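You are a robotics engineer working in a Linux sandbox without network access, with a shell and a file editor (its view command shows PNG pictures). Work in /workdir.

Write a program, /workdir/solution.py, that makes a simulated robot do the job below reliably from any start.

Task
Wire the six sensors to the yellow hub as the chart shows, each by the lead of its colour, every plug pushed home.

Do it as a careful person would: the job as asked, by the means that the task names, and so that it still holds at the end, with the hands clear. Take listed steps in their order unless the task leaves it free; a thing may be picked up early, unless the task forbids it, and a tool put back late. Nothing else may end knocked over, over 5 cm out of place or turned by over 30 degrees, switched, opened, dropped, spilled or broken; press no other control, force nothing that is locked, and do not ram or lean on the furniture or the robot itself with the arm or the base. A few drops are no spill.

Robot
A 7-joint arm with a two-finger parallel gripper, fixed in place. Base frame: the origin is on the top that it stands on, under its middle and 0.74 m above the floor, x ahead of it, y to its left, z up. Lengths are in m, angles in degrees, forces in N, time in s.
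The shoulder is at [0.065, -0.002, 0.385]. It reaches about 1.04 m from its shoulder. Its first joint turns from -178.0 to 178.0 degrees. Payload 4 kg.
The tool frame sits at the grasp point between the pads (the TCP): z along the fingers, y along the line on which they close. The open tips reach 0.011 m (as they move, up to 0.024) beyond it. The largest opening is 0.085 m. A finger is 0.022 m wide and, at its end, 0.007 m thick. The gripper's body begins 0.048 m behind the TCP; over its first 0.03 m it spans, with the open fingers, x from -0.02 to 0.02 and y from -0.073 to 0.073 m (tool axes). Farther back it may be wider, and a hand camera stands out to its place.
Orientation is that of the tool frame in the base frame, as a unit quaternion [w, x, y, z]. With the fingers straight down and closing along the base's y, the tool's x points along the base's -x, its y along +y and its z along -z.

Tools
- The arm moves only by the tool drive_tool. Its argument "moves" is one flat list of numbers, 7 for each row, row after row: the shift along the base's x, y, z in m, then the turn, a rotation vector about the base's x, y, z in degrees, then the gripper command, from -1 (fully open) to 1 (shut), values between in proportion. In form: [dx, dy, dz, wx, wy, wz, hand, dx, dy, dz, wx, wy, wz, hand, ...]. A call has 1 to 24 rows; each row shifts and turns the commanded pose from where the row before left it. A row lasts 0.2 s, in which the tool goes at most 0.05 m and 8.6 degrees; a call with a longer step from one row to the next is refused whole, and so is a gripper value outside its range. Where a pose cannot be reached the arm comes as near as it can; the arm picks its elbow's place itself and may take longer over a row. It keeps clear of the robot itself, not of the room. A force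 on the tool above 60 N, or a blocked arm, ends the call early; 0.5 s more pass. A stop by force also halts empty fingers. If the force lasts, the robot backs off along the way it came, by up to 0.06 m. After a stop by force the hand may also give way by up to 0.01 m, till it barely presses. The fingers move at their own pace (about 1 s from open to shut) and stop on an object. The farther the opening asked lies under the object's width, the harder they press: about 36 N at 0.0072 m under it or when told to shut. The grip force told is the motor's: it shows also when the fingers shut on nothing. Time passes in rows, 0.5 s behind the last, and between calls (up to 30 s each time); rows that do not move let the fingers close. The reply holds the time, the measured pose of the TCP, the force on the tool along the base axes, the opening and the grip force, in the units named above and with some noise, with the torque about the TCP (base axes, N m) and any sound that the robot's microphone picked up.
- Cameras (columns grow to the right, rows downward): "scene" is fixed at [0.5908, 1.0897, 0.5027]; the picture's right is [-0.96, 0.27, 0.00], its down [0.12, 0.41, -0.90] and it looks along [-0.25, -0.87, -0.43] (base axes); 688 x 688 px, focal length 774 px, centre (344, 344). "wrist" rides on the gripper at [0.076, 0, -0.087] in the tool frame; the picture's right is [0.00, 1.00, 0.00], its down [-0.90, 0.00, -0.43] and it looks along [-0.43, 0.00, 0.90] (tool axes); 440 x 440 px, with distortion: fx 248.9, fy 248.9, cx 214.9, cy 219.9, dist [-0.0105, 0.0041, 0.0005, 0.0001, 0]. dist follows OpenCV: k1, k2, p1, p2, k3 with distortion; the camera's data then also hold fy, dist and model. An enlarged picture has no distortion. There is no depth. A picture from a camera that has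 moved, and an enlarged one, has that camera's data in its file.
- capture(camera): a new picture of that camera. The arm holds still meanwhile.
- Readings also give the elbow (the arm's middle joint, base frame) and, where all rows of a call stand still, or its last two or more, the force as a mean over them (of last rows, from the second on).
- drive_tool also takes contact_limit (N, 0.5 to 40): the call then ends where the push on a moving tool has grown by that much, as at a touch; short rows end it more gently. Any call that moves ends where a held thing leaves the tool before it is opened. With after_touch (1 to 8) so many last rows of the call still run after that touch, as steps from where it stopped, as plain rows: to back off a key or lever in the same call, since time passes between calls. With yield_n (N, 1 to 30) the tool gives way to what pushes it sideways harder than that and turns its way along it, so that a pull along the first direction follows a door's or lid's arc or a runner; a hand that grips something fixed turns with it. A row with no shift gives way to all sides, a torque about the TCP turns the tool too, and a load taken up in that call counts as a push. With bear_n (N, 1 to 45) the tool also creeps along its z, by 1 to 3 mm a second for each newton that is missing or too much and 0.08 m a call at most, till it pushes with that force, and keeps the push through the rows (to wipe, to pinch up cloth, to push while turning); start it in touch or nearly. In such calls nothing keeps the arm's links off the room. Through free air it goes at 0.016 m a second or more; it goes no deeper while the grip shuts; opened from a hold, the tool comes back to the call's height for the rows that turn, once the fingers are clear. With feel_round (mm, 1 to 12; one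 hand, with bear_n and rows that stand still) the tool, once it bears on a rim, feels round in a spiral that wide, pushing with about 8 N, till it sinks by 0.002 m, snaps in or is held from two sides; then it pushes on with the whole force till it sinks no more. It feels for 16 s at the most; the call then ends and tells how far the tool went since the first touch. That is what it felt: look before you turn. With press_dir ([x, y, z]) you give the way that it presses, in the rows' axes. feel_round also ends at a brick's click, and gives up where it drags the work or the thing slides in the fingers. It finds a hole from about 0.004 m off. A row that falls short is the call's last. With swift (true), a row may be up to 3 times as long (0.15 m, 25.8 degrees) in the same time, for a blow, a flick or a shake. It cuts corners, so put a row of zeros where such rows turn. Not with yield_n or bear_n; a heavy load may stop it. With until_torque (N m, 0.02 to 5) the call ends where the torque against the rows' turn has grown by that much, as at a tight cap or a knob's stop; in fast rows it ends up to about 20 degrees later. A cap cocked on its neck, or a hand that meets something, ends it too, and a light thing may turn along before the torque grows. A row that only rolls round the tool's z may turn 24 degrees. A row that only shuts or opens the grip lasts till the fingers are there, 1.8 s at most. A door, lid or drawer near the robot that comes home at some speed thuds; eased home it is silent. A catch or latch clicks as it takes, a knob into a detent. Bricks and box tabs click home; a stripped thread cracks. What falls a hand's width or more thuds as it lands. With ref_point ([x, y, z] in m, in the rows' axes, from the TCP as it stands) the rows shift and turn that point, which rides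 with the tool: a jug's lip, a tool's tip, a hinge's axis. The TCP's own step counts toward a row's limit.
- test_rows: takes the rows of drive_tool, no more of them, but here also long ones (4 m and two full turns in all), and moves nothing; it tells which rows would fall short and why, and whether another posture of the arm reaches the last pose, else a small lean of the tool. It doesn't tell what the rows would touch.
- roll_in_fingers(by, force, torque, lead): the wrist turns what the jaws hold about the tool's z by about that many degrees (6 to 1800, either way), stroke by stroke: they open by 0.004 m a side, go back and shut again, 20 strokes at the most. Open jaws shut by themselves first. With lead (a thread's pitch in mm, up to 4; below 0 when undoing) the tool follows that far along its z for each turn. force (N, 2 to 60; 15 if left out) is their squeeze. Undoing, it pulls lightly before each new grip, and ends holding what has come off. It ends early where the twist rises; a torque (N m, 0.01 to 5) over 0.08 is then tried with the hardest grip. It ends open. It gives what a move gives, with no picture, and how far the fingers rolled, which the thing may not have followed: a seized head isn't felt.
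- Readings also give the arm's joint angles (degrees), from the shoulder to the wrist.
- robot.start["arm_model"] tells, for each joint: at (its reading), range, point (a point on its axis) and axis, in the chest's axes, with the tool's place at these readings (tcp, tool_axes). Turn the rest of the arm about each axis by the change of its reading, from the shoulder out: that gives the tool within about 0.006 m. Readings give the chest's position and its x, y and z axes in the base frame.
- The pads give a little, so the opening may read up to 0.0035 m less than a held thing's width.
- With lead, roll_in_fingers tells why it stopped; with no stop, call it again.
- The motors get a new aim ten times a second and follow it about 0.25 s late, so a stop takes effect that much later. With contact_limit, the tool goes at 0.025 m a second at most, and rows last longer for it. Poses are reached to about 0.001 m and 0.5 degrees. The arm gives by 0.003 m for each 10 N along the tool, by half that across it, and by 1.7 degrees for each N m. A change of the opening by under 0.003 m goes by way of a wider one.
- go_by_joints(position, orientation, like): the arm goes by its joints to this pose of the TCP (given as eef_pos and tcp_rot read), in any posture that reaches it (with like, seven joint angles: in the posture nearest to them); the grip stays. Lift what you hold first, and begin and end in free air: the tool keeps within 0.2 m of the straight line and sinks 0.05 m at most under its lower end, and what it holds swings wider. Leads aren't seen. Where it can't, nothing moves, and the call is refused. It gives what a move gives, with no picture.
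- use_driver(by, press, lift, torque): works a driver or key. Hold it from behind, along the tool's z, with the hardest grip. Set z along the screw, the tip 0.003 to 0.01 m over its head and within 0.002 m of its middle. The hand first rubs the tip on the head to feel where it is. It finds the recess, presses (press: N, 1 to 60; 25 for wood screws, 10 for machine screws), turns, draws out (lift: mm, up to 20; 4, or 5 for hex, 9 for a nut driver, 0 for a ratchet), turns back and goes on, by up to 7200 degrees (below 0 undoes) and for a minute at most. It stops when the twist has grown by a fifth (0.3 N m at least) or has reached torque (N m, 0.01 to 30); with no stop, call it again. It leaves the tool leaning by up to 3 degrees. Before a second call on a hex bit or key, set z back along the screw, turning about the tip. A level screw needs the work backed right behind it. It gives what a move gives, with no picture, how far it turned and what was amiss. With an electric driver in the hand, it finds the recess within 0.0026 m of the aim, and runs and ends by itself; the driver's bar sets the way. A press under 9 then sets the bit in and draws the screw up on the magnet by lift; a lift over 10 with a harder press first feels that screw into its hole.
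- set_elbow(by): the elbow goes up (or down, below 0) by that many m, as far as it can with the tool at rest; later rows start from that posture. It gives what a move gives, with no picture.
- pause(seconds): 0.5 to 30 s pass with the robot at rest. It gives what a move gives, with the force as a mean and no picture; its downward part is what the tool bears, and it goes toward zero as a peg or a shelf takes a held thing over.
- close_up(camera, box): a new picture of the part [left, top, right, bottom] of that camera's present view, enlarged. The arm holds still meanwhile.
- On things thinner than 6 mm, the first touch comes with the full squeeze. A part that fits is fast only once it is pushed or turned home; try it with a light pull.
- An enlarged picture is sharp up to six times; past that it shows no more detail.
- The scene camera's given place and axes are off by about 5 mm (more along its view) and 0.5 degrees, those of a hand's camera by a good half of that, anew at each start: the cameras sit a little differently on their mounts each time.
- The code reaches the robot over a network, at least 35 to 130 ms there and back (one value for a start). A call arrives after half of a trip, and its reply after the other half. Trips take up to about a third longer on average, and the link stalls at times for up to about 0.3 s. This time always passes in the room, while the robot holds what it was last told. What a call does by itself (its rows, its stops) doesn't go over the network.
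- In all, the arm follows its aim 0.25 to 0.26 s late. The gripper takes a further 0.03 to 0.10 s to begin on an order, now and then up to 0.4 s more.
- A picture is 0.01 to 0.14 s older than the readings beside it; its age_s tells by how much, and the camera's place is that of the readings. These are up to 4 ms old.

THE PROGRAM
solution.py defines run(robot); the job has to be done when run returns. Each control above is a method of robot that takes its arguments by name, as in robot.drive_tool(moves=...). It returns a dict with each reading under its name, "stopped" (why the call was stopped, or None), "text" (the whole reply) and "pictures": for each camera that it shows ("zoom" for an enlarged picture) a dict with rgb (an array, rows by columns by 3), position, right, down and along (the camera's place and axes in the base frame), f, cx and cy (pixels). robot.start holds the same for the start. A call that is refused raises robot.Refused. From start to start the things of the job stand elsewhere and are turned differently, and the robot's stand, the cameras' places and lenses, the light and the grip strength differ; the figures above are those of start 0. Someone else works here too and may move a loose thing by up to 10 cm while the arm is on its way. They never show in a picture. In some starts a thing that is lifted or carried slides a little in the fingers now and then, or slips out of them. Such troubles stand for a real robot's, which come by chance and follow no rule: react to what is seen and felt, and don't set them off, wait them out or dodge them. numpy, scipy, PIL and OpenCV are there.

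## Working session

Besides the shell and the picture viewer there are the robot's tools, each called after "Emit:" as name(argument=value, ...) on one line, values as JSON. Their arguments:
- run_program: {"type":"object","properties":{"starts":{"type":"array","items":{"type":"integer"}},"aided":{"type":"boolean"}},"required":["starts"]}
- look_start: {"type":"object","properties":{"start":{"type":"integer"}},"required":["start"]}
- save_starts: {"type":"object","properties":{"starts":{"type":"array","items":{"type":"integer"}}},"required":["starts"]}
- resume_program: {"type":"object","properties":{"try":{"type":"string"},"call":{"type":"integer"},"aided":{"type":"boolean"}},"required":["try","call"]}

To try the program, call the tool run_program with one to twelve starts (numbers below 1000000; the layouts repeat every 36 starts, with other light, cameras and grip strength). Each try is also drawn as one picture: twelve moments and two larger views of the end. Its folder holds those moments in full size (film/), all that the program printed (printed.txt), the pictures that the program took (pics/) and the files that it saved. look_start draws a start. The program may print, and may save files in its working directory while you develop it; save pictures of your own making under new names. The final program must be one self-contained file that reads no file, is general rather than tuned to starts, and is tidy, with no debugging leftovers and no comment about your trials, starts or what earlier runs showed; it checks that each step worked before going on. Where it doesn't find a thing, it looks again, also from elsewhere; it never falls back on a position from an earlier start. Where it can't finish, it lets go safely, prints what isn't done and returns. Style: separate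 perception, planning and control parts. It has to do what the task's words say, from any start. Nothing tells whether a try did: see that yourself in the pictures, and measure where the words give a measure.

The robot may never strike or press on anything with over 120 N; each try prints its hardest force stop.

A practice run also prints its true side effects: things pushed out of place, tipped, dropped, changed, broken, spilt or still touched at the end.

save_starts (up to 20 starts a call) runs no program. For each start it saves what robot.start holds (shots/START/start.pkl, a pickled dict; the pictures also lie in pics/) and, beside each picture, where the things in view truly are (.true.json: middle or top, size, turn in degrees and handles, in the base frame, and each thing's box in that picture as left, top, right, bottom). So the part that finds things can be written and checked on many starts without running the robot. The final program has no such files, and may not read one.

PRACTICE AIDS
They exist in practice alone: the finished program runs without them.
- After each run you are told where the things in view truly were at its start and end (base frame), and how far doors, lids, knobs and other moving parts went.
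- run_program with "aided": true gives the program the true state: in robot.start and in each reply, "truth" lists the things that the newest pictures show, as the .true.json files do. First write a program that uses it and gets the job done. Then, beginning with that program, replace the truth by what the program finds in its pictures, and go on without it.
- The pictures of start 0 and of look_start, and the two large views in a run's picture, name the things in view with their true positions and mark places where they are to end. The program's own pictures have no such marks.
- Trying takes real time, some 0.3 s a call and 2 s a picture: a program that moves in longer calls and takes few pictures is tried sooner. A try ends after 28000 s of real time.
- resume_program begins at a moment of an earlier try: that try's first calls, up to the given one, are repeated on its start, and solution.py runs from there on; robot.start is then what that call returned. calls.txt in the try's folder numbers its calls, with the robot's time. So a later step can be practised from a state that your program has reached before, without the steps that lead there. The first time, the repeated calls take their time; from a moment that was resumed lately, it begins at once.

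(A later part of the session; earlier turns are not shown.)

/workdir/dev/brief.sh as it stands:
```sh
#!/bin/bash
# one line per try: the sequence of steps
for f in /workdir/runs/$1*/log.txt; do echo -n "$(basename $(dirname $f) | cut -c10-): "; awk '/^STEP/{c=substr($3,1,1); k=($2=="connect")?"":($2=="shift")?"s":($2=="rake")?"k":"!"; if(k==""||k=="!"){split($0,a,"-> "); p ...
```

```bash
cd /workdir; ls; wc -l src/*.py; dev/brief.sh 014
```

```text
build.sh
dev
pics
runs
shots
solution.py
src
start0
v
  151 src/a_head.py
  186 src/b_view.py
   71 src/c_chart.py
  438 src/d_leads.py
  103 src/e_plan.py
  457 src/f_moves.py
   93 src/g_arm.py
  309 src/h_job.py
 1808 total
0:  k:b p5 pC(3) yA s:y[shake] s:y s:y s:y k:y y3 g1 gB s:b rF s:r s:r s:r s:r s:r s:r k:r s:r r4 s:b s:b bE k:b s:b s:b s:b b6 o2 s:o oD !yA !r4
1:  bE b6 pC p5 o2 oD yA s:y y3 rF s:r s:r r4 gB g1 !bE !bE
25:  bE b6 s:p s:p p5 s:p s:p s:p pC rF s:r r4 gB g1 s:y oD o2 s:y y3 s:y s:y yA
26:  bE s:b b6 rF r4 pC s:p p5 gB s:g g1 yA y3 o2 oD
27:  pC p5 bE b6 rF r4 yA y3 oD o2 g1 s:g gB
28:  rF k:r r4 pC p5 s:b b6 k:b s:b bE oD o2 y3 s:y yA s:g g1 s:g s:g gB
29:  bE b6 r4 rF k:p s:p p5 pC yA y3 o2 oD g1 s:g gB
30:  bE b6 pC s:p p5 rF k:r r4 yA y3 o2 oD g1 s:g gB
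31:  pC k:p p5 bE s:b s:b s:b b6 rF r4 yA y3 oD o2 g1 s:g gB
32:  bE b6 pC p5 rF k:r r4 y3 s:y yA oD o2 g1 s:g gB
33:  bE b6[X] b6[X] s:b b6 pC p5 rF r4 yA k:y y3 o2 oD g1 s:g gB
35:  k:p p5 pC rF r4 bE s:b b6 y3 s:y yA o2 s:o s:o oD gB g1 !yA !oD
```

```bash
cd /workdir; cat src/a_head.py src/b_view.py src/c_chart.py
```

```text
"""Wires six sensors to the yellow hub as the chart behind it shows.

Perception finds the rail that carries hub and sensors, reads the chart and
locates the plugs.  Planning picks the next plug that can be gripped, or a lead
to pull clear first.  Control grips, carries and pushes each plug home.
"""
from dataclasses import dataclass, replace
from functools import lru_cache
from itertools import islice, product

import cv2
import numpy as np
from scipy import ndimage, optimize, sparse, stats
from scipy.spatial import cKDTree
from scipy.spatial.transform import Rotation

# ---------------------------------------------------------------------------
# The things and the robot (lengths in m)
# ---------------------------------------------------------------------------
# Rail frame: u runs along the rail from sensor F to sensor A, v out of the
# socket faces, z up from the bench; the origin lies under the hub face's middle.
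SOCKET_U = {"A": 0.275, "B": 0.220, "C": 0.165, "D": -0.165, "E": -0.220, "F": -0.275,
            "1": 0.095, "2": 0.057, "3": 0.019, "4": -0.019, "5": -0.057, "6": -0.095}
SENSORS, PORTS = "ABCDEF", "123456"
SOCKET_Z = 0.045
HOLE_RADIUS, RING_RADIUS = 0.0050, 0.0089
HUB_BOX = ((-0.116, 0.116), (-0.048, 0.0), (0.014, 0.082))
RAIL_BOX = ((-0.305, 0.305), (-0.060, 0.001), (0.0, 0.082))
CHART_BOX = ((-0.6, 0.6), (-0.4, -0.095), (0.0, 0.35))
TOOL_RACK_BOX = ((0.425, 0.7), (0.06, 0.3), (0.0, 0.15))
SENSOR_BACK_V, SENSOR_TOP = -0.048, 0.080
# The part of the bench where the leads may lie, and the step in which cables are traced.
SURVEY_U, SURVEY_V, PATH_STEP = (-0.50, 0.48), (-0.05, 0.37), 0.005

# A plug's parts, as distances back from its tip; pushed home, it is in by HOME_DEPTH.
HOME_DEPTH, NUT_END, GRIP_BACK, BOOT_END, PLUG_LENGTH = 0.0106, 0.023, 0.035, 0.041, 0.053
BOOT_LEFT = PLUG_LENGTH - GRIP_BACK
PLUG_RADIUS, CABLE_RADIUS, CABLE_LENGTH = 0.0075, 0.0025, 0.36
# The coloured boot: distance from the tip, radius, and the radius's change with that distance.
BOOT_PROFILE = np.array([(s, 0.0073, 0.0) for s in (0.025, 0.029, 0.033, 0.037, 0.040)]
                        + [(s, 0.0032 + 0.2 * (PLUG_LENGTH - s), -0.2) for s in (0.046, 0.048, 0.050, 0.052)]
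                        + [(0.056, 0.0024, 0.0)])
# The plug's circular edges, and points on its flanks: distance from the tip, and radius.
PLUG_RIMS = ((0.00075, 0.00445), (0.01055, 0.0073), (0.02295, 0.0072), (0.0532, 0.0030))
PLUG_FLANKS = ([(s, 0.0045) for s in (0.001, 0.003, 0.005)] + [(s, 0.00785) for s in (0.012, 0.015, 0.018, 0.021)]
               + [(0.034, 0.0075), (0.038, 0.0075), (0.046, 0.0042), (0.048, 0.0038), (0.050, 0.0034), (0.052, 0.0030)])

# Shares of red, green and blue in each lead's colour and in the bench's wood.
LEAD_CHROMA = {"yellow": (0.498, 0.402, 0.100), "green": (0.230, 0.515, 0.255),
               "purple": (0.346, 0.217, 0.437), "orange": (0.585, 0.282, 0.133),
               "blue": (0.215, 0.293, 0.492), "red": (0.646, 0.198, 0.156)}
COLOURS = tuple(LEAD_CHROMA)
LEAST_SHARE = np.array([0.44, 0.28, 0.27, 0.42, 0.14, 0.28])
WOOD_CHROMA = np.float32([0.422, 0.339, 0.239])

CAMERA_AT = np.array([0.0763, 0.0, -0.0871])
CAMERA_AXES = np.array([[0.0, -0.90259, -0.43051], [1.0, 0.0, 0.0], [0.0, -0.43051, 0.90259]])
CAMERA_TILT = 25.5
FULL_OPENING, FINGER_REACH, FINGER_HALF_WIDTH, FINGER_THICKNESS = 0.085, 0.024, 0.011, 0.007
SHOULDER = np.array([0.06, 0.0, 0.385])
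STAND_BOX = ((-0.25, 0.125), (-0.11, 0.225), (0.0, 0.104))
WRIST_TO_TCP = 0.310
WRIST_RANGE, WRIST_TURN = (0.275, 0.720), 165
UP = np.array([0.0, 0.0, 1.0])


class Trouble(Exception):
    """A step has failed in a way that the job cannot recover from."""


class Mishap(Exception):
    """A step has failed, and the bench needs a new look."""


def unit(vector):
    return np.asarray(vector, float) / np.linalg.norm(vector)


def heading(degrees):
    return np.array([np.cos(np.radians(degrees)), np.sin(np.radians(degrees)), 0.0])


def bearing(vector):
    return float(np.degrees(np.arctan2(vector[1], vector[0])))


def wrapped(degrees):
    return (degrees + 180.0) % 360.0 - 180.0


def turn(rotation_vector):
    """The rotation matrix of a rotation vector in degrees."""
    return Rotation.from_rotvec(rotation_vector, degrees=True).as_matrix()


@dataclass
class Pose:
    """A pose of the tool.  With all angles at 0 the fingers point down and the camera is on the +x side.

    yaw turns the camera's side, roll leans the tool about the level line towards
    that side, and pitch then leans its top towards the camera's side.
    """
    position: np.ndarray
    yaw: float
    pitch: float = 0.0
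    roll: float = 0.0

    @classmethod
    def of(cls, position, axes):
        yaw, roll, pitch = Rotation.from_matrix(axes * [1, -1, -1]).as_euler("ZXY", degrees=True)
        return cls(np.array(position, float), yaw, pitch, roll)

    @property
    def axes(self):
        return Rotation.from_euler("ZXY", [self.yaw, self.roll, self.pitch], degrees=True).as_matrix() * [1, -1, -1]

    def moved(self, shift):
        return replace(self, position=self.position + shift)

    def at_height(self, z):
        return self.moved(UP * (z - self.position[2]))

    def drawn_back(self, distance):
        return self.moved(-distance * self.axes[:, 2])


@dataclass
class Rail:
    """The pose of the rail on the bench."""
    x: float
    y: float
    yaw: float

    @property
    def axes(self):
        return turn([0, 0, self.yaw])

    @property
    def outward(self):
        return heading(self.yaw + 90)

    def to_base(self, points):
        return np.asarray(points, float) @ self.axes.T + [self.x, self.y, 0.0]

    def to_rail(self, points):
        return (np.asarray(points, float) - [self.x, self.y, 0.0]) @ self.axes

    def socket(self, name):
        return self.to_base([SOCKET_U[name], 0.0, SOCKET_Z])


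# ---------------------------------------------------------------------------
# Perception: pictures and colours
# ---------------------------------------------------------------------------
class View:
    """A picture with its camera.  `error` corrects the mount: a shift and a turn in camera axes."""

    def __init__(self, picture, error=np.zeros(6)):
        self.picture = picture
        self.rgb = np.asarray(picture["rgb"])
        self.f, self.cx, self.cy = picture["f"], picture["cx"], picture["cy"]
        self.dist = np.asarray(picture.get("dist", np.zeros(5)), float)
        told = np.column_stack([picture["right"], picture["down"], picture["along"]])
        told = Rotation.from_matrix(told).as_matrix()
        self.position = np.asarray(picture["position"], float) + told @ error[:3]
        self.axes = told @ turn(error[3:])
        self.tool_axes = told @ CAMERA_AXES.T
        self.tool_position = picture["position"] - self.tool_axes @ CAMERA_AT

    def project(self, points):
        local = (np.asarray(points, float) - self.position) @ self.axes
        depth = np.maximum(local[..., 2], 1e-3)
        x, y = np.clip(local[..., 0] / depth, -3, 3), np.clip(local[..., 1] / depth, -3, 3)
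        k1, k2, p1, p2, k3 = self.dist
        r2 = x * x + y * y
        gain = 1 + r2 * (k1 + r2 * (k2 + r2 * k3))
        x, y = (x * gain + 2 * p1 * x * y + p2 * (r2 + 2 * x * x),
                y * gain + p1 * (r2 + 2 * y * y) + 2 * p2 * x * y)
        return np.stack([self.cx + self.f * x, self.cy + self.f * y], -1)

    def on_level(self, pixel, z):
        """Where the pixel's ray meets the level z, or None."""
        ray = self.axes @ [(pixel[0] - self.cx) / self.f, (pixel[1] - self.cy) / self.f, 1.0]
        if ray[2] > -0.02:
            return None
        return self.position + ray * (z - self.position[2]) / ray[2]

    def shows(self, points, margin=2):
        pixels = self.project(points)
        return np.all((pixels >= margin) & (pixels <= len(self.rgb) - 1 - margin), axis=-1)

    def sample(self, image, points):
        """The image's values at these points of the room (0 outside the picture)."""
        pixels = self.project(points).astype(np.float32)
        grid = pixels if pixels.ndim == 3 else pixels.reshape(-1, 1, 2)
        values = cv2.remap(image, grid, None, cv2.INTER_LINEAR, borderValue=0)
        return values.reshape(pixels.shape[:-1] + image.shape[2:])

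    def box_round(self, points, least=74):
        """A square part of the picture that holds the points, for an enlarged picture."""
        pixels, size = self.project(points).reshape(-1, 2), len(self.rgb)
        low, high = pixels.min(0), pixels.max(0)
        side = int(np.clip(np.max(high - low), least, size))
        left, top = np.clip(np.round((low + high - side) / 2), 0, size - side).astype(int)
        return [int(left), int(top), int(left + side), int(top + side)]


def hue_mask(rgb, hues, saturation, value=0.2):
    hsv = cv2.cvtColor(rgb.astype(np.float32) / 255, cv2.COLOR_RGB2HSV)
    return ((hsv[..., 0] >= hues[0]) & (hsv[..., 0] <= hues[1])
            & (hsv[..., 1] >= saturation) & (hsv[..., 2] >= value))


def box_corners(box):
    return np.array([[u, v, z] for u in box[0] for v in box[1] for z in box[2]])


def fill_outline(mask, pixels):
    """Fills the convex outline of the pixels in the mask."""
    outline = cv2.convexHull(np.clip(np.round(pixels * 8), -1e5, 1e5).astype(np.int32))
    return cv2.fillConvexPoly(mask, outline, 1, shift=3)


# ---------------------------------------------------------------------------
# Perception: the rail and its sockets
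# ---------------------------------------------------------------------------
def hub_overlap(view, rail, blob):
    """How well the hub's outline at this rail pose covers the blob (1 at best)."""
    drawn = fill_outline(np.zeros(blob.shape, np.uint8), view.project(rail.to_base(box_corners(HUB_BOX))))
    return cv2.countNonZero(drawn & blob) / max(cv2.countNonZero(drawn | blob), 1)


def rail_from_blob(view, blob, middle, orange):
    """Fits the hub to a yellow blob; the sensors' orange backs tell front from rear."""
    def rail_at(pose):
        front = heading(pose[2] * 300 + 90) * -np.mean(HUB_BOX[1])
        return Rail(pose[0] + front[0], pose[1] + front[1], pose[2] * 300)

    def misfit(pose):
        return -hub_overlap(view, rail_at(pose), blob)

    pose = min(([middle[0], middle[1], yaw / 300] for yaw in range(0, 180, 6)), key=misfit)
    for size in (0.02, 0.006):
        simplex = np.vstack([pose, pose + size * np.eye(3)])
        pose = optimize.minimize(misfit, pose, method="Nelder-Mead",
                                 options=dict(initial_simplex=simplex, xatol=5e-4, fatol=1e-3)).x
    backs = [[SOCKET_U[name] + du, SENSOR_BACK_V + dv, SENSOR_TOP] for name in SENSORS
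             for du in (-0.01, 0, 0.01) for dv in (-0.012, -0.006, 0, 0.006)]
    rails = [rail_at(pose), rail_at(pose + [0, 0, 180 / 300])]
    votes = [view.sample(orange, rail.to_base(backs)).mean() for rail in rails]
    return rails[int(np.argmax(votes))], -misfit(pose), abs(votes[0] - votes[1])


def find_rail(view):
    """The rail's rough pose from the yellow hub in any picture, or None."""
    yellow = hue_mask(view.rgb, (39, 62), 0.60).astype(np.uint8)
    yellow = cv2.morphologyEx(yellow, cv2.MORPH_CLOSE, np.ones((3, 3)))
    yellow = cv2.morphologyEx(ndimage.binary_fill_holes(yellow).astype(np.uint8), cv2.MORPH_OPEN, np.ones((7, 7)))
    orange = hue_mask(view.rgb, (8, 27), 0.62, 0.3).astype(np.float32)
    count, labels, stats, centres = cv2.connectedComponentsWithStats(yellow)
    best, best_overlap = None, 0.7
    for index in range(1, count):
        middle = view.on_level(centres[index], np.mean(HUB_BOX[2]))
        if middle is None or not 0.2 < np.hypot(*middle[:2]) < 0.85:
            continue
        depth = (middle - view.position) @ view.axes[:, 2]
        if not 0.005 < stats[index, cv2.CC_STAT_AREA] * (depth / view.f) ** 2 < 0.04:
            continue
        rail, overlap, certainty = rail_from_blob(view, (labels == index).astype(np.uint8), middle, orange)
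        if overlap > best_overlap and certainty > 0.08:
            best, best_overlap = rail, overlap
    return best


def behind_open_fingers(view, points):
    """Which points the open gripper hides, or nearly hides, from the hand camera."""
    local = (np.asarray(points) - view.position) @ view.axes
    across, down = np.abs(local[..., 0] / local[..., 2]), local[..., 1] / local[..., 2]
    return (down > 0.55) | ((down > 0.08) & (across > 0.24))


def find_ring(view, rail, name, reach):
    """The pixel of the socket's dark hole within `reach` of its expected place, or None."""
    step = 0.00025
    half, rim = int((reach + RING_RADIUS) / step), int(0.0082 / step)
    du, dz = np.meshgrid(*[np.arange(-half, half + 1) * step] * 2)
    face = rail.to_base(np.stack([SOCKET_U[name] + du, 0 * du, SOCKET_Z + dz], -1))
    if not view.shows(face[half, half], margin=15) or behind_open_fingers(view, face[half, half]):
        return None
    patch = view.sample(view.rgb.astype(np.float32), face).mean(-1)
    radius = np.hypot(*np.meshgrid(*[np.arange(-rim, rim + 1) * step] * 2))
    template = np.clip((radius - HOLE_RADIUS) / 0.001, -1, 1).astype(np.float32)
    inside = (radius <= rim * step).astype(np.float32)
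    match = np.nan_to_num(cv2.matchTemplate(patch, template, cv2.TM_CCOEFF_NORMED, mask=inside), posinf=0, neginf=0)
    row, column = np.unravel_index(np.argmax(match), match.shape)
    if match[row, column] < 0.7 or not (0 < row < len(match) - 1 and 0 < column < len(match) - 1):
        return None
    offset = [index + peak_offset(line) + rim - half for index, line in
              ((column, match[row, column - 1:column + 2]), (row, match[row - 1:row + 2, column]))]
    return view.project(rail.to_base([SOCKET_U[name] + offset[0] * step, 0, SOCKET_Z + offset[1] * step]))


def peak_offset(three):
    """Where the parabola through three neighbouring values peaks, from the middle one."""
    bend = three[0] - 2 * three[1] + three[2]
    return 0.5 * (three[0] - three[2]) / bend if bend < 0 else 0.0


def calibrate(pictures, rail):
    """Fits the rail's pose and the hand camera's mount to the sockets seen from several poses.

    Returns the rail, the mount's error and whether the fit is sound.
    """
    error, spread = np.zeros(6), np.array([0.003] * 3 + [0.4] * 3)
    for reach in (0.014, 0.007, 0.003):
        sightings = []
        for picture in pictures:
            view = View(picture, error)
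            rings = {name: find_ring(view, rail, name, reach) for name in SOCKET_U}
            sightings.append({name: pixel for name, pixel in rings.items() if pixel is not None})
        if sum(len(rings) >= 3 for rings in sightings) < 3:
            return rail, error, False

        def misfit(guess):
            trial, parts = Rail(*guess[:3]), [guess[3:] / spread]
            for picture, rings in zip(pictures, sightings):
                if rings:
                    expected = View(picture, guess[3:]).project([trial.socket(name) for name in rings])
                    parts.append((expected - list(rings.values())).ravel() / 0.3)
            return np.concatenate(parts)

        fit = optimize.least_squares(misfit, [rail.x, rail.y, rail.yaw, *error], loss="soft_l1",
                                     x_scale=[0.003, 0.003, 0.4, *spread])
        rail, error = Rail(*fit.x[:3]), fit.x[3:]
    return rail, error, len(fit.fun) >= 40 and np.percentile(np.abs(fit.fun[6:]), 80) < 2.5


# ---------------------------------------------------------------------------
# Perception: the chart
# ---------------------------------------------------------------------------
TYPEFACE = """
.####.  #####.  .####.  #####.  #####.  #####.  ..##..  .####.  .####.  ..###.  ######  .####.
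.####.  ##.###  ######  ######  #####.  #####.  .###..  ######  ######  ..###.  ######  ######
.####.  ##..##  ##..##  ##..##  ##....  ##....  .###..  ##..##  ##..##  .####.  ##....  ##..##
.####.  ##..##  ##..##  ##..##  ##....  ##....  ..##..  ##..##  ....##  .####.  ##....  ##....
.####.  #####.  ##....  ##..##  ##....  ####..  ..##..  ....##  ...###  .#.##.  ######  ##....
.#..#.  #####.  ##....  ##..##  #####.  #####.  ..##..  ...##.  ..###.  ##.##.  ##.###  ######
##..##  ##..##  ##....  ##..##  ####..  ##....  ..##..  ..###.  ....##  ##.##.  ....##  ##..##
##..##  ##..##  ##..##  ##..##  ##....  ##....  ..##..  ..##..  ....##  ##.##.  ....##  ##..##
######  ##..##  ##..##  ##..##  ##....  ##....  ..##..  .##...  ##..##  ######  ##..##  ##..##
######  ##..##  ##..##  ##..##  ##....  ##....  ..##..  ###...  ##..##  ######  ##..##  ##..##
##..##  ######  ######  ######  #####.  ##....  ..##..  ######  ######  ...##.  ######  ######
##..##  #####.  .####.  #####.  #####.  ##....  ..##..  ######  .####.  ...##.  .####.  .####.
"""


def chart_bars(rgb, gains):
    """The two ends of each coloured bar on the white chart, by colour; the sensor's end comes first."""
    lit = cv2.GaussianBlur(rgb.astype(np.float32), (0, 0), 0.7) * np.float32(gains)
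    labels, brightness = colour_labels(lit), lit.sum(-1)
    white = (labels < 0) & (np.abs(lit[..., 2] / np.maximum(brightness, 1e-3) - 1 / 3) < 0.05) & (brightness > 0.9)
    bars = {}
    for index, colour in enumerate(COLOURS):
        pieces, count = ndimage.label(labels == index)
        longest = 0.15 * len(rgb)
        for piece in np.flatnonzero(np.bincount(pieces.ravel())[1:] > 100) + 1:
            mask = np.uint8(pieces == piece)
            pixels = np.argwhere(mask)[:, ::-1]
            _, spread, axes = np.linalg.svd(pixels - pixels.mean(0), full_matrices=False)
            along = (pixels - pixels.mean(0)) @ (axes[0] * np.sign(axes[0, 0]))
            around = cv2.dilate(mask, square(9)) > cv2.dilate(mask, square(5))
            if np.ptp(along) > longest and spread[1] < 0.12 * spread[0] and white[around].mean() > 0.5:
                longest = np.ptp(along)
                bars[colour] = pixels.mean(0) + np.outer([along.max(), along.min()], axes[0] * np.sign(axes[0, 0]))
    return bars


def drawn_glyph(character):
    """The character, dark on white, in the size that it has on the flattened chart."""
    rows = [line.split()[(SENSORS + PORTS).index(character)] for line in TYPEFACE.strip().splitlines()]
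    ink = cv2.resize(np.float32([[dot == "#" for dot in row] for row in rows]), (16, 36), interpolation=cv2.INTER_AREA)
    return 1 - cv2.GaussianBlur(np.pad(ink, 4), (0, 0), 1.5)


def read_column(patches, characters):
    """Gives each patch one of the characters, each character once; None if they are not clear."""
    glyphs = [drawn_glyph(character) for character in characters]
    likeness = np.array([[cv2.matchTemplate(patch, glyph, cv2.TM_CCOEFF_NORMED).max() for glyph in glyphs]
                         for patch in patches])
    rows, columns = optimize.linear_sum_assignment(-likeness)
    return [characters[column] for column in columns] if likeness[rows, columns].min() > 0.6 else None


def read_chart(view, gains):
    """The sensor and the hub port for each colour, or None.  The hand camera sees the chart upside down."""
    bars = chart_bars(view.rgb, gains)
    if len(bars) < len(COLOURS):
        return None
    colours = sorted(bars, key=lambda colour: -bars[colour][:, 1].mean())
    pitch, left, length = 64, 110, 390
    flat_ends = np.float32([(x, pitch * (row + 1)) for row in range(len(bars)) for x in (left, left + length)])
    to_flat, _ = cv2.findHomography(np.float32([bars[colour] for colour in colours]).reshape(-1, 2), flat_ends)
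    flat = cv2.warpPerspective(np.float32(view.rgb.mean(-1)), to_flat, (2 * left + length, pitch * 7), flags=cv2.INTER_CUBIC)
    columns = [read_column([flat[pitch * row + 30:pitch * row + 88, x - 24:x + 24] for row in range(len(bars))], names)
               for x, names in ((left - 41, SENSORS), (left + length + 41, PORTS))]
    return dict(zip(colours, zip(*columns))) if all(columns) else None
```

```bash
cd /workdir; cat src/d_leads.py
```

```text
# ---------------------------------------------------------------------------
# Perception: colours of the leads
# ---------------------------------------------------------------------------
def white_balance(view, rail):
    """Gains for red, green and blue that give the bench's wood its standard colour and a brightness of 1."""
    spots = np.stack(np.meshgrid(np.linspace(-0.25, 0.3, 40), np.linspace(0.03, 0.25, 20), [0.0]), -1)
    spots = rail.to_base(spots.reshape(-1, 3))
    return WOOD_CHROMA / np.median(view.sample(view.rgb.astype(np.float32), spots[view.shows(spots)]), axis=0)


def beyond_plain(chroma):
    """How far a chroma lies from all blends of wood and grey."""
    to_grey = 1 / 3 - WOOD_CHROMA
    offset = np.float32(chroma) - WOOD_CHROMA
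    return offset - np.clip(offset @ to_grey / (to_grey @ to_grey), 0, 1)[..., None] * to_grey


def colour_labels(lit):
    """For each pixel of a white-balanced image the index of its lead colour, or -1."""
    brightness = lit.sum(-1, keepdims=True)
    offset = beyond_plain(lit / np.maximum(brightness, 1e-3)) * np.minimum(brightness / 0.3, 1)
    colours = beyond_plain(list(LEAD_CHROMA.values()))
    sizes = np.linalg.norm(colours, axis=1)
    along = offset @ colours.T / sizes
    nearest = along.argmax(-1)
    return np.int8(np.where(along.max(-1) > (LEAST_SHARE * sizes)[nearest], nearest, -1))


def square(size):
    return np.ones((int(size) | 1,) * 2, np.uint8)


class Sight:
    """An enlarged view, split into the leads' colours."""

    def __init__(self, view, gains):
        self.view = view
        lit = cv2.GaussianBlur(view.rgb.astype(np.float32), (0, 0), 0.7) * np.float32(gains)
        self.labels = colour_labels(cv2.resize(lit, None, fx=2, fy=2))
        self.blue_share = lit[..., 2] / np.maximum(lit.sum(-1), 1e-3)
        dark = (lit.sum(-1) < 0.6) & (self.blue_share > 0.29) & (self.labels[::2, ::2] < 0)
        self.hidden = cv2.dilate(cv2.morphologyEx(dark.astype(np.uint8), cv2.MORPH_OPEN, square(19)), square(7)) > 0
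        self.depths = {}

    def depth_map(self, colour):
        """How many pixels inside the colour's outline each pixel lies; the outline runs on under other leads."""
        if colour not in self.depths:
            mask = cv2.morphologyEx(np.uint8(self.labels == COLOURS.index(colour)), cv2.MORPH_OPEN, square(3))
            closed = cv2.morphologyEx(mask, cv2.MORPH_CLOSE, square(0.018 * self.view.f / self.view.position[2]))
            mask |= closed & cv2.dilate(np.uint8(self.labels >= 0), square(3))
            mask = cv2.morphologyEx(mask, cv2.MORPH_CLOSE, square(5))
            holes, count = ndimage.label(1 - mask)
            mask[np.bincount(holes.ravel())[holes] < (0.02 * self.view.f / self.view.position[2]) ** 2] = 1
            inside, outside = (cv2.distanceTransform(part, cv2.DIST_L2, 5) for part in (mask, 1 - mask))
            signed = np.where(mask, inside - 0.5, 0.5 - np.minimum(outside, 200))
            self.depths[colour] = cv2.resize(signed, None, fx=0.5, fy=0.5, interpolation=cv2.INTER_AREA) / 2
        return self.depths[colour]

    def inside(self, colour, points):
        """How far inside the colour's outline the points appear (below 0 outside, NaN if not shown)."""
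        pixels = self.view.project(points)
        values = ndimage.map_coordinates(self.depth_map(colour), pixels.T[::-1], order=1, cval=np.nan)
        return values * ((points - self.view.position) @ self.view.axes[:, 2]) / self.view.f


# ---------------------------------------------------------------------------
# Perception: plugs
# ---------------------------------------------------------------------------
@dataclass
class Plug:
    """A plug: its tip, the direction in which the tip points, and how ill it matches the pictures."""
    colour: str
    tip: np.ndarray
    way: np.ndarray
    misfit: float = 0.0

    def back(self, distance):
        return self.tip - np.multiply.outer(distance, self.way)

    @property
    def middle(self):
        return self.back(GRIP_BACK)

    @property
    def seen(self):
        return self.misfit < 0.0011

    def in_tool(self, pose):
        axes = pose.axes
        return replace(self, tip=(self.tip - pose.position) @ axes, way=self.way @ axes)

    def in_base(self, pose):
        axes = pose.axes
        return replace(self, tip=pose.position + axes @ self.tip, way=axes @ self.way)


def plug_outline(plug, eye):
    """Points on the outline of the plug's coloured part, as seen from the eye."""
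    distance, radius, slope = BOOT_PROFILE.T
    ray = unit(plug.back(BOOT_END) - eye)
    facing = unit((ray @ plug.way) * plug.way - ray)
    side = np.cross(facing, plug.way)
    lean = np.clip(slope * (ray @ plug.way) / abs(ray @ facing), -0.95, 0.95)
    centres = plug.back(distance) + np.outer(radius * lean, facing)
    across = np.outer(radius * np.sqrt(1 - lean ** 2), side)
    angles = np.radians(np.linspace(-55, 55, 7))
    rim = plug.back(NUT_END) + radius[0] * (np.outer(np.cos(angles), facing) + np.outer(np.sin(angles), side))
    return np.vstack([centres + across, centres - across, rim])


def outline_misses(plug, sights):
    return np.concatenate([sight.inside(plug.colour, plug_outline(plug, sight.view.position)) for sight in sights])


def fit_plug(guess, sights, spread, up=UP):
    """Moves the plug until its outline matches the sights.

    `spread` tells how far it may be from the guess: along, sideways and up in m, then turned and tilted in radians.
    """
    side = unit(np.cross(up, guess.way))
    top = np.cross(guess.way, side)

    def plug_at(change):
        along, sideways, lift, swing, tilt = change[:5] * spread
        way = unit(guess.way + swing * side + tilt * top)
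        return Plug(guess.colour, guess.middle + along * guess.way + sideways * side + lift * top + GRIP_BACK * way, way)

    def misses(change):
        """The last of the changes is how much wider than true the colour's outline appears."""
        return outline_misses(plug_at(change), sights) - 0.0005 * change[5]

    def residuals(change):
        scaled = np.nan_to_num(misses(change)) / 0.0005
        return np.concatenate([np.sign(scaled) * np.sqrt(2 * np.sqrt(1 + scaled ** 2) - 2), change])

    def slopes(change):
        here = residuals(change)
        return np.column_stack([(residuals(change + step) - here) / 0.01 for step in 0.01 * np.eye(6)])

    change = optimize.least_squares(residuals, np.zeros(6), slopes, max_nfev=30, xtol=1e-3, ftol=1e-4).x
    change[5] = np.clip(change[5], -1, 2)
    left = np.abs(misses(change))
    left = left[np.isfinite(left)]
    return replace(plug_at(change), misfit=np.minimum(left, 0.003).mean() if len(left) >= 20 else np.inf)


def plug_edges(plug, eye):
    """Points on the edges of the whole plug as seen from the eye, and each edge's direction."""
    ray = unit(plug.middle - eye)
    facing = unit((ray @ plug.way) * plug.way - ray)
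    side = np.cross(facing, plug.way)
    rims = [(plug.back(distance) + radius * (np.cos(angle) * facing + np.sin(angle) * side),
             np.cos(angle) * side - np.sin(angle) * facing)
            for (distance, radius), angle in product(PLUG_RIMS, np.radians(np.linspace(-60, 60, 9)))]
    flanks = [(plug.back(distance) + sign * radius * side, plug.way)
              for (distance, radius), sign in product(PLUG_FLANKS, (-1, 1))]
    return map(np.array, zip(*rims, *flanks))


def fit_edges(guess, view, spread, up=UP):
    """Like `fit_plug`, but by the edges in one close view; the misfit runs from 0 to 1."""
    side = unit(np.cross(up, guess.way))
    axes = np.array([guess.way, side, np.cross(guess.way, side)])
    points, tangents = plug_edges(guess, view.position)
    length, width, height = axes @ (points - guess.middle).T
    runs = view.project(points + 0.001 * tangents) - view.project(points)
    run_x, run_y = (runs / np.linalg.norm(runs, axis=1, keepdims=True)).T[..., None]
    image = np.log(view.rgb.astype(np.float32) + 12)

    def misfits(changes, slopes):
        along, sideways, lift, swing, tilt = (changes * spread).T[..., None]
        local = [along + length * np.cos(tilt) - height * np.sin(tilt), sideways + width + swing * length,
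                 lift + height * np.cos(tilt) + length * np.sin(tilt)]
        dx, dy = np.split(view.sample(slopes, guess.middle + np.stack(local, -1) @ axes), 2, axis=-1)
        sharpness = np.linalg.norm(dx * run_y - dy * run_x, axis=-1) - np.linalg.norm(dx * run_x + dy * run_y, axis=-1)
        return 1 - np.tanh(np.maximum(sharpness, 0) / 0.06).mean(-1) + 0.015 * np.sum(np.hypot(1, changes) - 1, axis=-1)

    random = np.random.default_rng(0)
    changes, size = 1.3 * random.normal(size=(4000, 5)), 0.4
    for blur, rounds in ((0.0006, 3), (0.00025, 6)):
        sigma = blur * view.f / np.linalg.norm(guess.middle - view.position)
        smooth = cv2.GaussianBlur(image, (0, 0), sigma)
        slopes = np.dstack([cv2.Sobel(smooth, cv2.CV_32F, *order, scale=sigma / 8) for order in ((1, 0), (0, 1))])
        for _ in range(rounds):
            costs = misfits(changes, slopes)
            best = changes[np.argsort(costs)[:25]]
            changes = np.vstack([best, np.repeat(best, 24, axis=0) + size * random.normal(size=(600, 5))])
            size *= 0.7
    *shift, swing, tilt = best[0] * spread
    way = unit([np.cos(tilt), swing, np.sin(tilt)]) @ axes
    return Plug(guess.colour, guess.middle + shift @ axes + GRIP_BACK * way, way, costs.min())


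def held_plug(expected, view, up):
    """The plug between the fingers: as expected but for a small play sideways, unless it has clearly slid."""
    unmoved = fit_edges(expected, view, [0.001, 0.001, 0.0004, 0.02, 0.008], up)
    for spread in ([0.004, 0.001, 0.002, 0.02, 0.1], [0.007, 0.001, 0.003, 0.02, 0.25]):
        slid = fit_edges(expected, view, spread, up)
        if slid.misfit < min(unmoved.misfit - 0.05, 0.35):
            return slid
        if unmoved.misfit < 0.4:
            return unmoved
    return expected


def metal_share(plug, sights):
    """How much of the nut and the tip looks like bare metal."""
    points = plug.back(np.linspace(0.003, NUT_END - 0.003, 9))
    shares = np.concatenate([sight.view.sample(sight.blue_share, points) for sight in sights])
    return np.sum(np.abs(shares - 1 / 3) < 0.055) / max(np.sum(shares > 0), 1)


def sights_of(point, stations):
    """Of each station the sight that shows the point best, if any does."""
    def shows(sight):
        return sight.view.shows(point, margin=20) and not sight.view.sample(np.uint8(sight.hidden), point)

    def off_centre(sight):
        return np.linalg.norm(sight.view.project(point) - len(sight.view.rgb) / 2)

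    return [min(filter(shows, sights), key=off_centre) for sights in stations if any(map(shows, sights))]


def without_worst(plug, sights):
    """The sights but the one that agrees least with the plug, which another lead may cover there."""
    return sorted(sights, key=lambda sight: np.fmin(np.abs(outline_misses(plug, [sight])), 0.004).mean())[:-1]


def plug_at_boot(colour, boot, sights):
    """The plug that best fits a thick spot of a lead."""
    def lack_of_metal(plug):
        return 0.002 * max(0.0, 0.5 - metal_share(plug, sights))

    def misfit(plug):
        return np.fmin(np.abs(outline_misses(plug, sights)), 0.004).mean() + lack_of_metal(plug)

    guesses = [Plug(colour, boot + ahead * heading(angle), heading(angle))
               for angle in range(0, 360, 15) for ahead in (0.029, 0.034, 0.039)]
    plug = fit_plug(min(guesses, key=misfit), sights, [0.01, 0.01, 0.01, 0.5, 0.3])
    if not plug.seen and len(sights) > 2:
        return plug_at_boot(colour, boot, without_worst(plug, sights))
    return replace(plug, misfit=plug.misfit + lack_of_metal(plug))


def home_plug(colour, rail, socket):
    return Plug(colour, rail.socket(socket) - HOME_DEPTH * rail.outward, -rail.outward)


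def plug_in_socket(colour, rail, socket, stations):
    """The plug of this colour that sticks in the socket, home or not, or None."""
    home = home_plug(colour, rail, socket)
    sights = sights_of(home.middle, stations)
    if len(sights) < 2:
        return None
    spread = [0.006, 0.0015, 0.0015, 0.05, 0.05]
    plug = fit_plug(home, sights, spread)
    if not plug.seen and len(sights) > 2:
        plug = fit_plug(home, without_worst(plug, sights), spread)
    return plug if plug.misfit < 0.0016 and socket_of(plug, rail, socket) else None


def depth_short(plug, rail):
    """How far a plug in a socket is from being home."""
    return rail.to_rail(plug.tip)[1] + HOME_DEPTH


def inspect_socket(colour, rail, socket, sight):
    """How far the socket's plug is from home in a close sight; None if no plug of this colour is in it."""
    home = home_plug(colour, rail, socket)
    if np.sum(sight.inside(colour, home.back(np.linspace(NUT_END, PLUG_LENGTH, 15))) > 0.001) < 4:
        return None
    return depth_short(fit_edges(home, sight.view, [0.003, 0.0006, 0.0003, 0.025, 0.01]), rail)


def standing_out(shorts):
    """The sockets whose plugs, by these readings, are in less deep than the row of all plugs."""
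    if len(shorts) < 3:
        return set()
    slope, middle = stats.siegelslopes(list(shorts.values()), [SOCKET_U[socket] for socket in shorts])
    return {socket for socket, short in shorts.items() if short > min(middle + slope * SOCKET_U[socket], 0.0) + 0.0008}


# ---------------------------------------------------------------------------
# Perception: whole leads
# ---------------------------------------------------------------------------
@dataclass
class Lead:
    """What a survey shows of one lead."""
    colour: str
    cable: np.ndarray   # all points found along the cable's middle
    path: np.ndarray    # the cable's course in even steps, from the first end to the second
    ends: list          # its two plugs, or none if it is not in view
    sockets: list       # for each end the socket that it sticks in, or None

    def path_from(self, end):
        return self.path[::-1] if end else self.path


def depth_layers(sight, colour, rail, grid, levels):
    """For each level above the grid, how deep inside the colour's outline its cells appear (NaN if not shown)."""
    view, along, (rows, columns, _) = sight.view, sight.view.axes[:, 2], grid.shape
    hidden = np.uint8(sight.hidden)
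    if colour == "yellow":
        hub = fill_outline(0 * hidden, view.project(rail.to_base(box_corners(HUB_BOX))))
        hidden |= cv2.dilate(hub, square(9))
    depths = np.where(hidden, np.nan, sight.depth_map(colour)).astype(np.float32)
    scale = np.float32((grid - view.position) @ along / view.f)
    cells = np.float32([[0, 0], [columns - 1, 0], [0, rows - 1], [columns - 1, rows - 1]])
    for level in levels:
        corners = view.project(grid[[0, 0, -1, -1], [0, -1, 0, -1]] + UP * level)
        values = cv2.warpPerspective(depths, cv2.getPerspectiveTransform(cells, np.float32(corners)), (columns, rows),
                                     borderValue=np.nan, flags=cv2.INTER_LINEAR | cv2.WARP_INVERSE_MAP)
        yield values * (scale + np.float32(level * along[2] / view.f))


def lead_volume(stations, colour, rail, grid, levels):
    """How deep inside the colour's outline each cell lies in the two least favourable of the stations' views."""
    volume = np.empty((len(levels), *grid.shape[:2]), np.float32)
    sources = [[depth_layers(sight, colour, rail, grid, levels) for sight in sights] for sights in stations]
    for layer in volume:
        lowest = second = np.full_like(layer, np.inf)
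        votes = np.zeros(layer.shape, np.uint8)
        for station in sources:
            seen = np.fmax.reduce([next(layers) for layers in station])
            lowest, second = np.fmin(lowest, seen), np.fmin(second, np.maximum(lowest, seen))
            votes += np.isfinite(seen)
        depth = np.where(votes >= 3, (lowest + second) / 2, lowest)
        layer[:] = np.where(votes >= 2, np.maximum(depth, -0.003), -0.003)
    return volume


def lead_points(stations, colour, rail):
    """Points along the middle of a lead, with its radius at each, carved from several views."""
    u, v = np.meshgrid(np.arange(*SURVEY_U, 0.0015), np.arange(*SURVEY_V, 0.0015))
    grid = rail.to_base(np.stack([u, v, 0 * u], -1))
    levels = np.arange(0.0, 0.1, 0.0025)
    volume = lead_volume(stations, colour, rail, grid, levels)
    volume[:, (np.abs(u) < RAIL_BOX[0][1]) & (v < 0.003)] = -0.003
    volume[np.multiply.outer(levels > 0.018, u > TOOL_RACK_BOX[0][0] - 0.035)] = -0.003
    radius = volume.max(0)
    volume -= np.where(radius > 0, radius - 0.001, np.inf)
    weights = np.maximum(volume, 0, out=volume)
    moment, mass = (cv2.GaussianBlur(layer, (0, 0), 1.5) for layer in (np.tensordot(np.float32(levels), weights, 1), weights.sum(0)))
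    ridge = (radius > 0.0005) & (radius > cv2.dilate(radius, square(3)) - 0.0008)
    pieces, count = ndimage.label(cv2.dilate(np.uint8(ridge), square(3)))
    ridge &= np.bincount(pieces[ridge], minlength=count + 1)[pieces] >= 8
    return grid[ridge] + np.outer(np.maximum(moment[ridge] / mass[ridge], CABLE_RADIUS), UP), radius[ridge]


def off_axis(points, plug, length=PLUG_LENGTH):
    """How far the points lie from the plug's axis, seen from above."""
    axis = plug.back(np.linspace(0, length, 20))
    return np.linalg.norm(points[:, None, :2] - axis[:, :2], axis=-1).min(1)


def find_plugs(stations, colour, points, radii, known):
    """The known plugs, made up to two from the lead's thick spots."""
    found, untried = [], radii > 0.004
    for plug in known:
        untried &= off_axis(points, plug) > 0.012
    while untried.any() and len(found) < 8:
        boot = points[np.argmax(radii * untried)]
        untried &= np.linalg.norm(points - boot, axis=1) > 0.02
        sights = sights_of(boot, stations)
        if len(sights) >= 2:
            found.append(plug_at_boot(colour, boot, sights))
    plugs = list(known)
    for plug in sorted(found, key=lambda plug: plug.misfit):
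        if plug.seen and len(plugs) < 2 and all(np.linalg.norm(plug.middle - other.middle) > 0.012 for other in plugs):
            plugs.append(plug)
    return plugs


def trace_cable(points, plugs):
    """The cable's course from the first plug to the second, or as far as it can be followed."""
    nodes = np.vstack([plug.back(PLUG_LENGTH) for plug in plugs] + [points])
    gaps = np.linalg.norm(nodes[:, None] - nodes, axis=-1)
    graph = sparse.csr_matrix(np.where(gaps < (np.inf if len(plugs) == 2 else 0.15), gaps + gaps ** 2 / 0.01, 0))

    def farthest(start):
        """The node to which the way leads over the most points, and each node's forerunner on its way."""
        before = sparse.csgraph.dijkstra(graph, indices=start, return_predecessors=True)[1]
        hops = sparse.csgraph.dijkstra(sparse.csgraph.reconstruct_path(graph, before), indices=start, unweighted=True)
        return int(np.argmax(np.where(np.isfinite(hops), hops, -1))), before

    labels = sparse.csgraph.connected_components(graph)[1]
    start = 0 if plugs else farthest(int(np.argmax(labels == np.bincount(labels).argmax())))[0]
    last, before = farthest(start)
    order = [1 if len(plugs) == 2 else last]
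    while order[-1] != start:
        order.append(before[order[-1]])
    course = nodes[order[::-1]]
    run = np.concatenate([[0], np.cumsum(np.linalg.norm(np.diff(course[:, :2], axis=0), axis=1))])
    even = np.column_stack([np.interp(np.arange(0, run[-1] + 1e-6, PATH_STEP), run, part) for part in course.T])
    return ndimage.gaussian_filter1d(even, 1.0, axis=0, mode="nearest")


def continued(path, way):
    """The path, cut or carried on along the way to the length of a cable."""
    count = round(CABLE_LENGTH / PATH_STEP)
    return np.vstack([path, path[-1] + np.outer(np.arange(1, count + 1) * PATH_STEP, way)])[:count + 1]


def socket_of(plug, rail, sockets):
    """The one of these sockets that the plug sticks in, or None."""
    for socket in sockets:
        u, v, z = rail.to_rail(plug.middle) - rail.to_rail(home_plug(plug.colour, rail, socket).middle)
        if np.hypot(u, z) < 0.007 and v < HOME_DEPTH + 0.002 and plug.way @ rail.outward < -0.9:
            return socket
    return None


def find_lead(stations, colour, rail, sockets, filled):
    """The lead of this colour; an end whose plug is not made out gets a guessed one that is not `seen`.

    The sockets in `filled` are known to hold their plugs, even if other leads cover them.
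    """
    points, radii = lead_points(stations, colour, rail)
    plugged = [plug_in_socket(colour, rail, socket, stations) or (socket in filled and home_plug(colour, rail, socket))
               for socket in sockets]
    ends = find_plugs(stations, colour, points, radii, [plug for plug in plugged if plug])
    for plug in ends:
        points = points[off_axis(points, plug, PLUG_LENGTH - 0.01) > 0.012]
    points[points[:, 2] < 0.0055, 2] = CABLE_RADIUS
    if len(points) < 20 and not ends:
        return Lead(colour, points, points, [], [])
    path = trace_cable(points, ends)
    points = points[cKDTree(path).query(points)[0] < 0.03]
    if len(ends) == 1:
        path = continued(path, heading(bearing(path[-1] - path[-7]) if len(path) > 8 else bearing(-ends[0].way)))
    if len(path) <= 8 and not ends:
        return Lead(colour, points, points, [], [])
    for course in [path, path[::-1]][len(ends):]:
        way = heading(bearing(course[0] - course[6]))
        ends.append(Plug(colour, course[0] * [1, 1, 0] + PLUG_RADIUS * UP + PLUG_LENGTH * way, way, np.inf))
    return Lead(colour, points, path, ends, [socket_of(plug, rail, sockets) for plug in ends])
```

```bash
cd /workdir; cat src/e_plan.py src/g_arm.py
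```

```text
# ---------------------------------------------------------------------------
# Planning: reach and poses
# ---------------------------------------------------------------------------
def wrist_distance(pose):
    return float(np.linalg.norm(pose.position - pose.axes[:, 2] * WRIST_TO_TCP - SHOULDER))


def looking_pose(camera, target, yaw, off_axis=0.0):
    """The pose that sees the target `off_axis` degrees below the picture's middle.

    The camera gives way towards or from the shoulder as far as the arm's reach demands.
    """
    camera = np.array(camera, float)
    for _ in range(20):
        x, y, z = unit(target - camera) @ Pose(camera, yaw).axes
        pose = Pose(camera, yaw, np.degrees(np.arcsin(-x)) - CAMERA_TILT - off_axis, np.degrees(np.arctan2(-y, z)))
        pose = pose.moved(-pose.axes @ CAMERA_AT)
        distance = wrist_distance(pose)
        excess = distance - np.clip(distance, WRIST_RANGE[0] + 0.02, WRIST_RANGE[1] - 0.01)
        if abs(excess) < 0.002:
            break
        camera -= 0.4 * excess * heading(bearing(camera - SHOULDER))
    return pose


def survey_poses(rail, variant=0):
    """Four poses high above the bench; every part of it is in view from two of them at least."""
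    cameras = np.array([(-0.15, 0.09, 0.46), (0.12, 0.08, 0.46), (0.12, 0.26, 0.44), (-0.15, 0.28, 0.46)])
    cameras += [(0, 0, 0), (-0.06, 0.04, -0.04), (0.05, 0.02, -0.06), (0, 0.06, 0.02)][variant]
    return [looking_pose(rail.to_base(camera), rail.to_base([0.8 * camera[0], 0.14, 0.0]), rail.yaw + 90, -13)
            for camera in cameras]


def chart_looks(rail):
    """Poses that see the chart behind the hub."""
    return [looking_pose(rail.to_base(camera), rail.to_base([0.0, -0.15, 0.16]), rail.yaw + 90, -16)
            for camera in ((-0.03, 0.12, 0.40), (-0.08, 0.16, 0.38), (0.0, 0.08, 0.46))]


def search_poses():
    """Poses that look over the bench all round the robot."""
    return [looking_pose(0.36 * heading(azimuth) + 0.52 * UP, 0.50 * heading(azimuth), azimuth + 90, -12)
            for azimuth in (60, 20, -20, -60, -100, 100, 140)]


def socket_looks(rail):
    """Poses that see the sockets with the tool turned and leaning in different ways."""
    looks = [((0.0, 0.15, 0.28), 0.0, 0, 0), ((0.06, 0.15, 0.18), 0.19, 40, -10),
             ((0.0, 0.19, 0.17), 0.0, 0, -14), ((-0.04, 0.15, 0.18), -0.17, -40, -10),
             ((0.0, 0.14, 0.23), 0.0, -90, -10), ((0.0, 0.14, 0.23), 0.0, -180, -28)]
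    return [looking_pose(rail.to_base(camera), rail.to_base([u, 0.0, SOCKET_Z]), rail.yaw + 90 + skew, off_axis)
            for camera, u, skew, off_axis in looks]


def inspection_pose(rail, sockets, variant):
    """A pose that sees the plugs in these sockets from above."""
    u = np.mean([SOCKET_U[socket] for socket in sockets])
    camera = rail.to_base([u + 0.03 * variant, 0.075 + 0.04 * variant, 0.27])
    return looking_pose(camera, rail.to_base([u, 0.02, SOCKET_Z]), rail.yaw + 90, -8)


def wrist_turn(pose):
    """The last joint's angle at this pose, with the elbow straight up."""
    return wrapped(pose.yaw - bearing(pose.position - SHOULDER) - 15) + 15


def reachable(pose):
    return WRIST_RANGE[0] <= wrist_distance(pose) <= WRIST_RANGE[1] and abs(wrist_turn(pose)) <= WRIST_TURN


def within_reach(pose, near=WRIST_RANGE[0] + 0.005, far=WRIST_RANGE[1] - 0.005):
    """The pose, shifted towards or from the shoulder if it is near the limits of the arm's reach."""
    for _ in range(4):
        distance = wrist_distance(pose)
        pose = pose.moved((np.clip(distance, near, far) - distance) * heading(bearing(pose.position - SHOULDER)))
    return pose


def change_between(start, end):
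    """The shift and the rotation vector that lead from one pose to the other."""
    return end.position - start.position, Rotation.from_matrix(end.axes @ start.axes.T).as_rotvec(degrees=True)


def poses_between(start, end, step, angle):
    """Poses up to `end` in steps of at most that size, on a line that is straight as far as the reach allows."""
    first, last = (np.array([wrist_turn(pose), pose.pitch, pose.roll]) for pose in (start, end))
    reach = [*WRIST_RANGE, wrist_distance(start), wrist_distance(end)]

    def pose_at(share):
        position = start.position + share * (end.position - start.position)
        twist, pitch, roll = first + share * (last - first)
        return within_reach(Pose(position, bearing(position - SHOULDER) + twist, pitch, roll), min(reach), max(reach))

    count = 1
    while True:
        poses = [pose_at(index / count) for index in range(1, count)] + [end]
        sizes = np.linalg.norm([change_between(*pair) for pair in zip([start] + poses, poses)], axis=-1)
        excess = np.max(sizes / [step, angle])
        if excess <= 1 or count > 200:
            return poses
        count = int(np.ceil(count * excess))


# ---------------------------------------------------------------------------
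# Control: the arm
# ---------------------------------------------------------------------------
def grip_command(opening):
    return float(np.clip(1 - 2 * opening / FULL_OPENING, -1, 1))


class Arm:
    """Moves the tool, and keeps the commanded pose (`aim`) beside the measured one (`pose`)."""

    def __init__(self, robot):
        self.robot = robot
        self.lens = robot.start["pictures"]["wrist"]
        self.camera_error = np.zeros(6)
        self.opening = FULL_OPENING
        self.snaps = self.pops = 0
        self.note(robot.start)
        self.aim = self.pose

    def note(self, reply):
        w, x, y, z = reply["tcp_rot"]
        self.pose = Pose.of(reply["eef_pos"], Rotation.from_quat([x, y, z, w]).as_matrix())
        self.force = np.array(reply.get("mean force", reply["force"]), float)
        self.width = reply["width"]
        self.joints = reply["joint angles"]
        self.snaps += "snap" in str(reply.get("heard"))
        self.pops += "pop" in str(reply.get("heard"))

    def go(self, *poses, step=0.045, angle=8.0, rest=0, **options):
        """Moves through the poses and rests for so many rows; returns False if a stop cut it short."""
        rows, last, command = [], self.aim, grip_command(self.opening)
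        for goal in poses:
            for pose in poses_between(last, goal, step, angle):
                rows.append([*map(float, np.concatenate(change_between(last, pose))), command])
                last = pose
        rows += [[0.0] * 6 + [command]] * rest
        for first in range(0, len(rows), 24):
            reply = self.robot.drive_tool(moves=sum(rows[first:first + 24], []), **options)
            self.note(reply)
            if reply["stopped"]:
                self.aim = self.pose
                return False
        self.aim = last
        return True

    def reach(self, *poses, **options):
        """Like `go`, for moves that nothing should stop."""
        if not self.go(*poses, **options):
            raise Mishap("the arm was stopped on its way")

    def set_opening(self, opening):
        self.opening = opening
        self.go(self.aim)

    def settle(self, pose, tolerance=0.0006, tries=5):
        """Nudges the tool until it is measured at the pose, or meets something."""
        for _ in range(tries):
            shift, spin = change_between(self.pose, pose)
            if np.linalg.norm(shift) < tolerance and np.linalg.norm(spin) < 0.8:
                break
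            if not self.go(Pose.of(self.aim.position + 0.8 * shift, turn(0.8 * spin) @ self.aim.axes), contact_limit=6):
                break
        self.aim = self.pose

    def swing_to(self, pose):
        """Goes by the joints into the posture with the elbow up and the last joint free to turn."""
        x, y, z, w = Rotation.from_matrix(pose.axes).as_quat()
        like = [bearing(pose.position - SHOULDER), 25, 0, 70, 0, 85, wrist_turn(pose)]
        try:
            self.note(self.robot.go_by_joints(position=[float(value) for value in pose.position],
                                              orientation=[float(value) for value in (w, x, y, z)],
                                              like=[float(value) for value in like]))
            self.aim = self.pose
        except self.robot.Refused:
            self.go(pose)

    def raise_elbow(self):
        """Brings the elbow back over the arm if it has drifted to one side."""
        if abs(self.joints[2]) > 25:
            self.note(self.robot.set_elbow(by=0.3))

    def look(self):
        return View(self.robot.capture(camera="wrist")["pictures"]["wrist"], self.camera_error)

    def look_at(self, points):
        """An enlarged view of the points from the hand camera."""
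        axes = self.pose.axes
        right, down, along = (axes @ CAMERA_AXES).T
        place = dict(position=self.pose.position + axes @ CAMERA_AT, right=right, down=down, along=along)
        box = View({**self.lens, **place}, self.camera_error).box_round(points)
        return View(self.robot.close_up(camera="wrist", box=box)["pictures"]["zoom"], self.camera_error)
```

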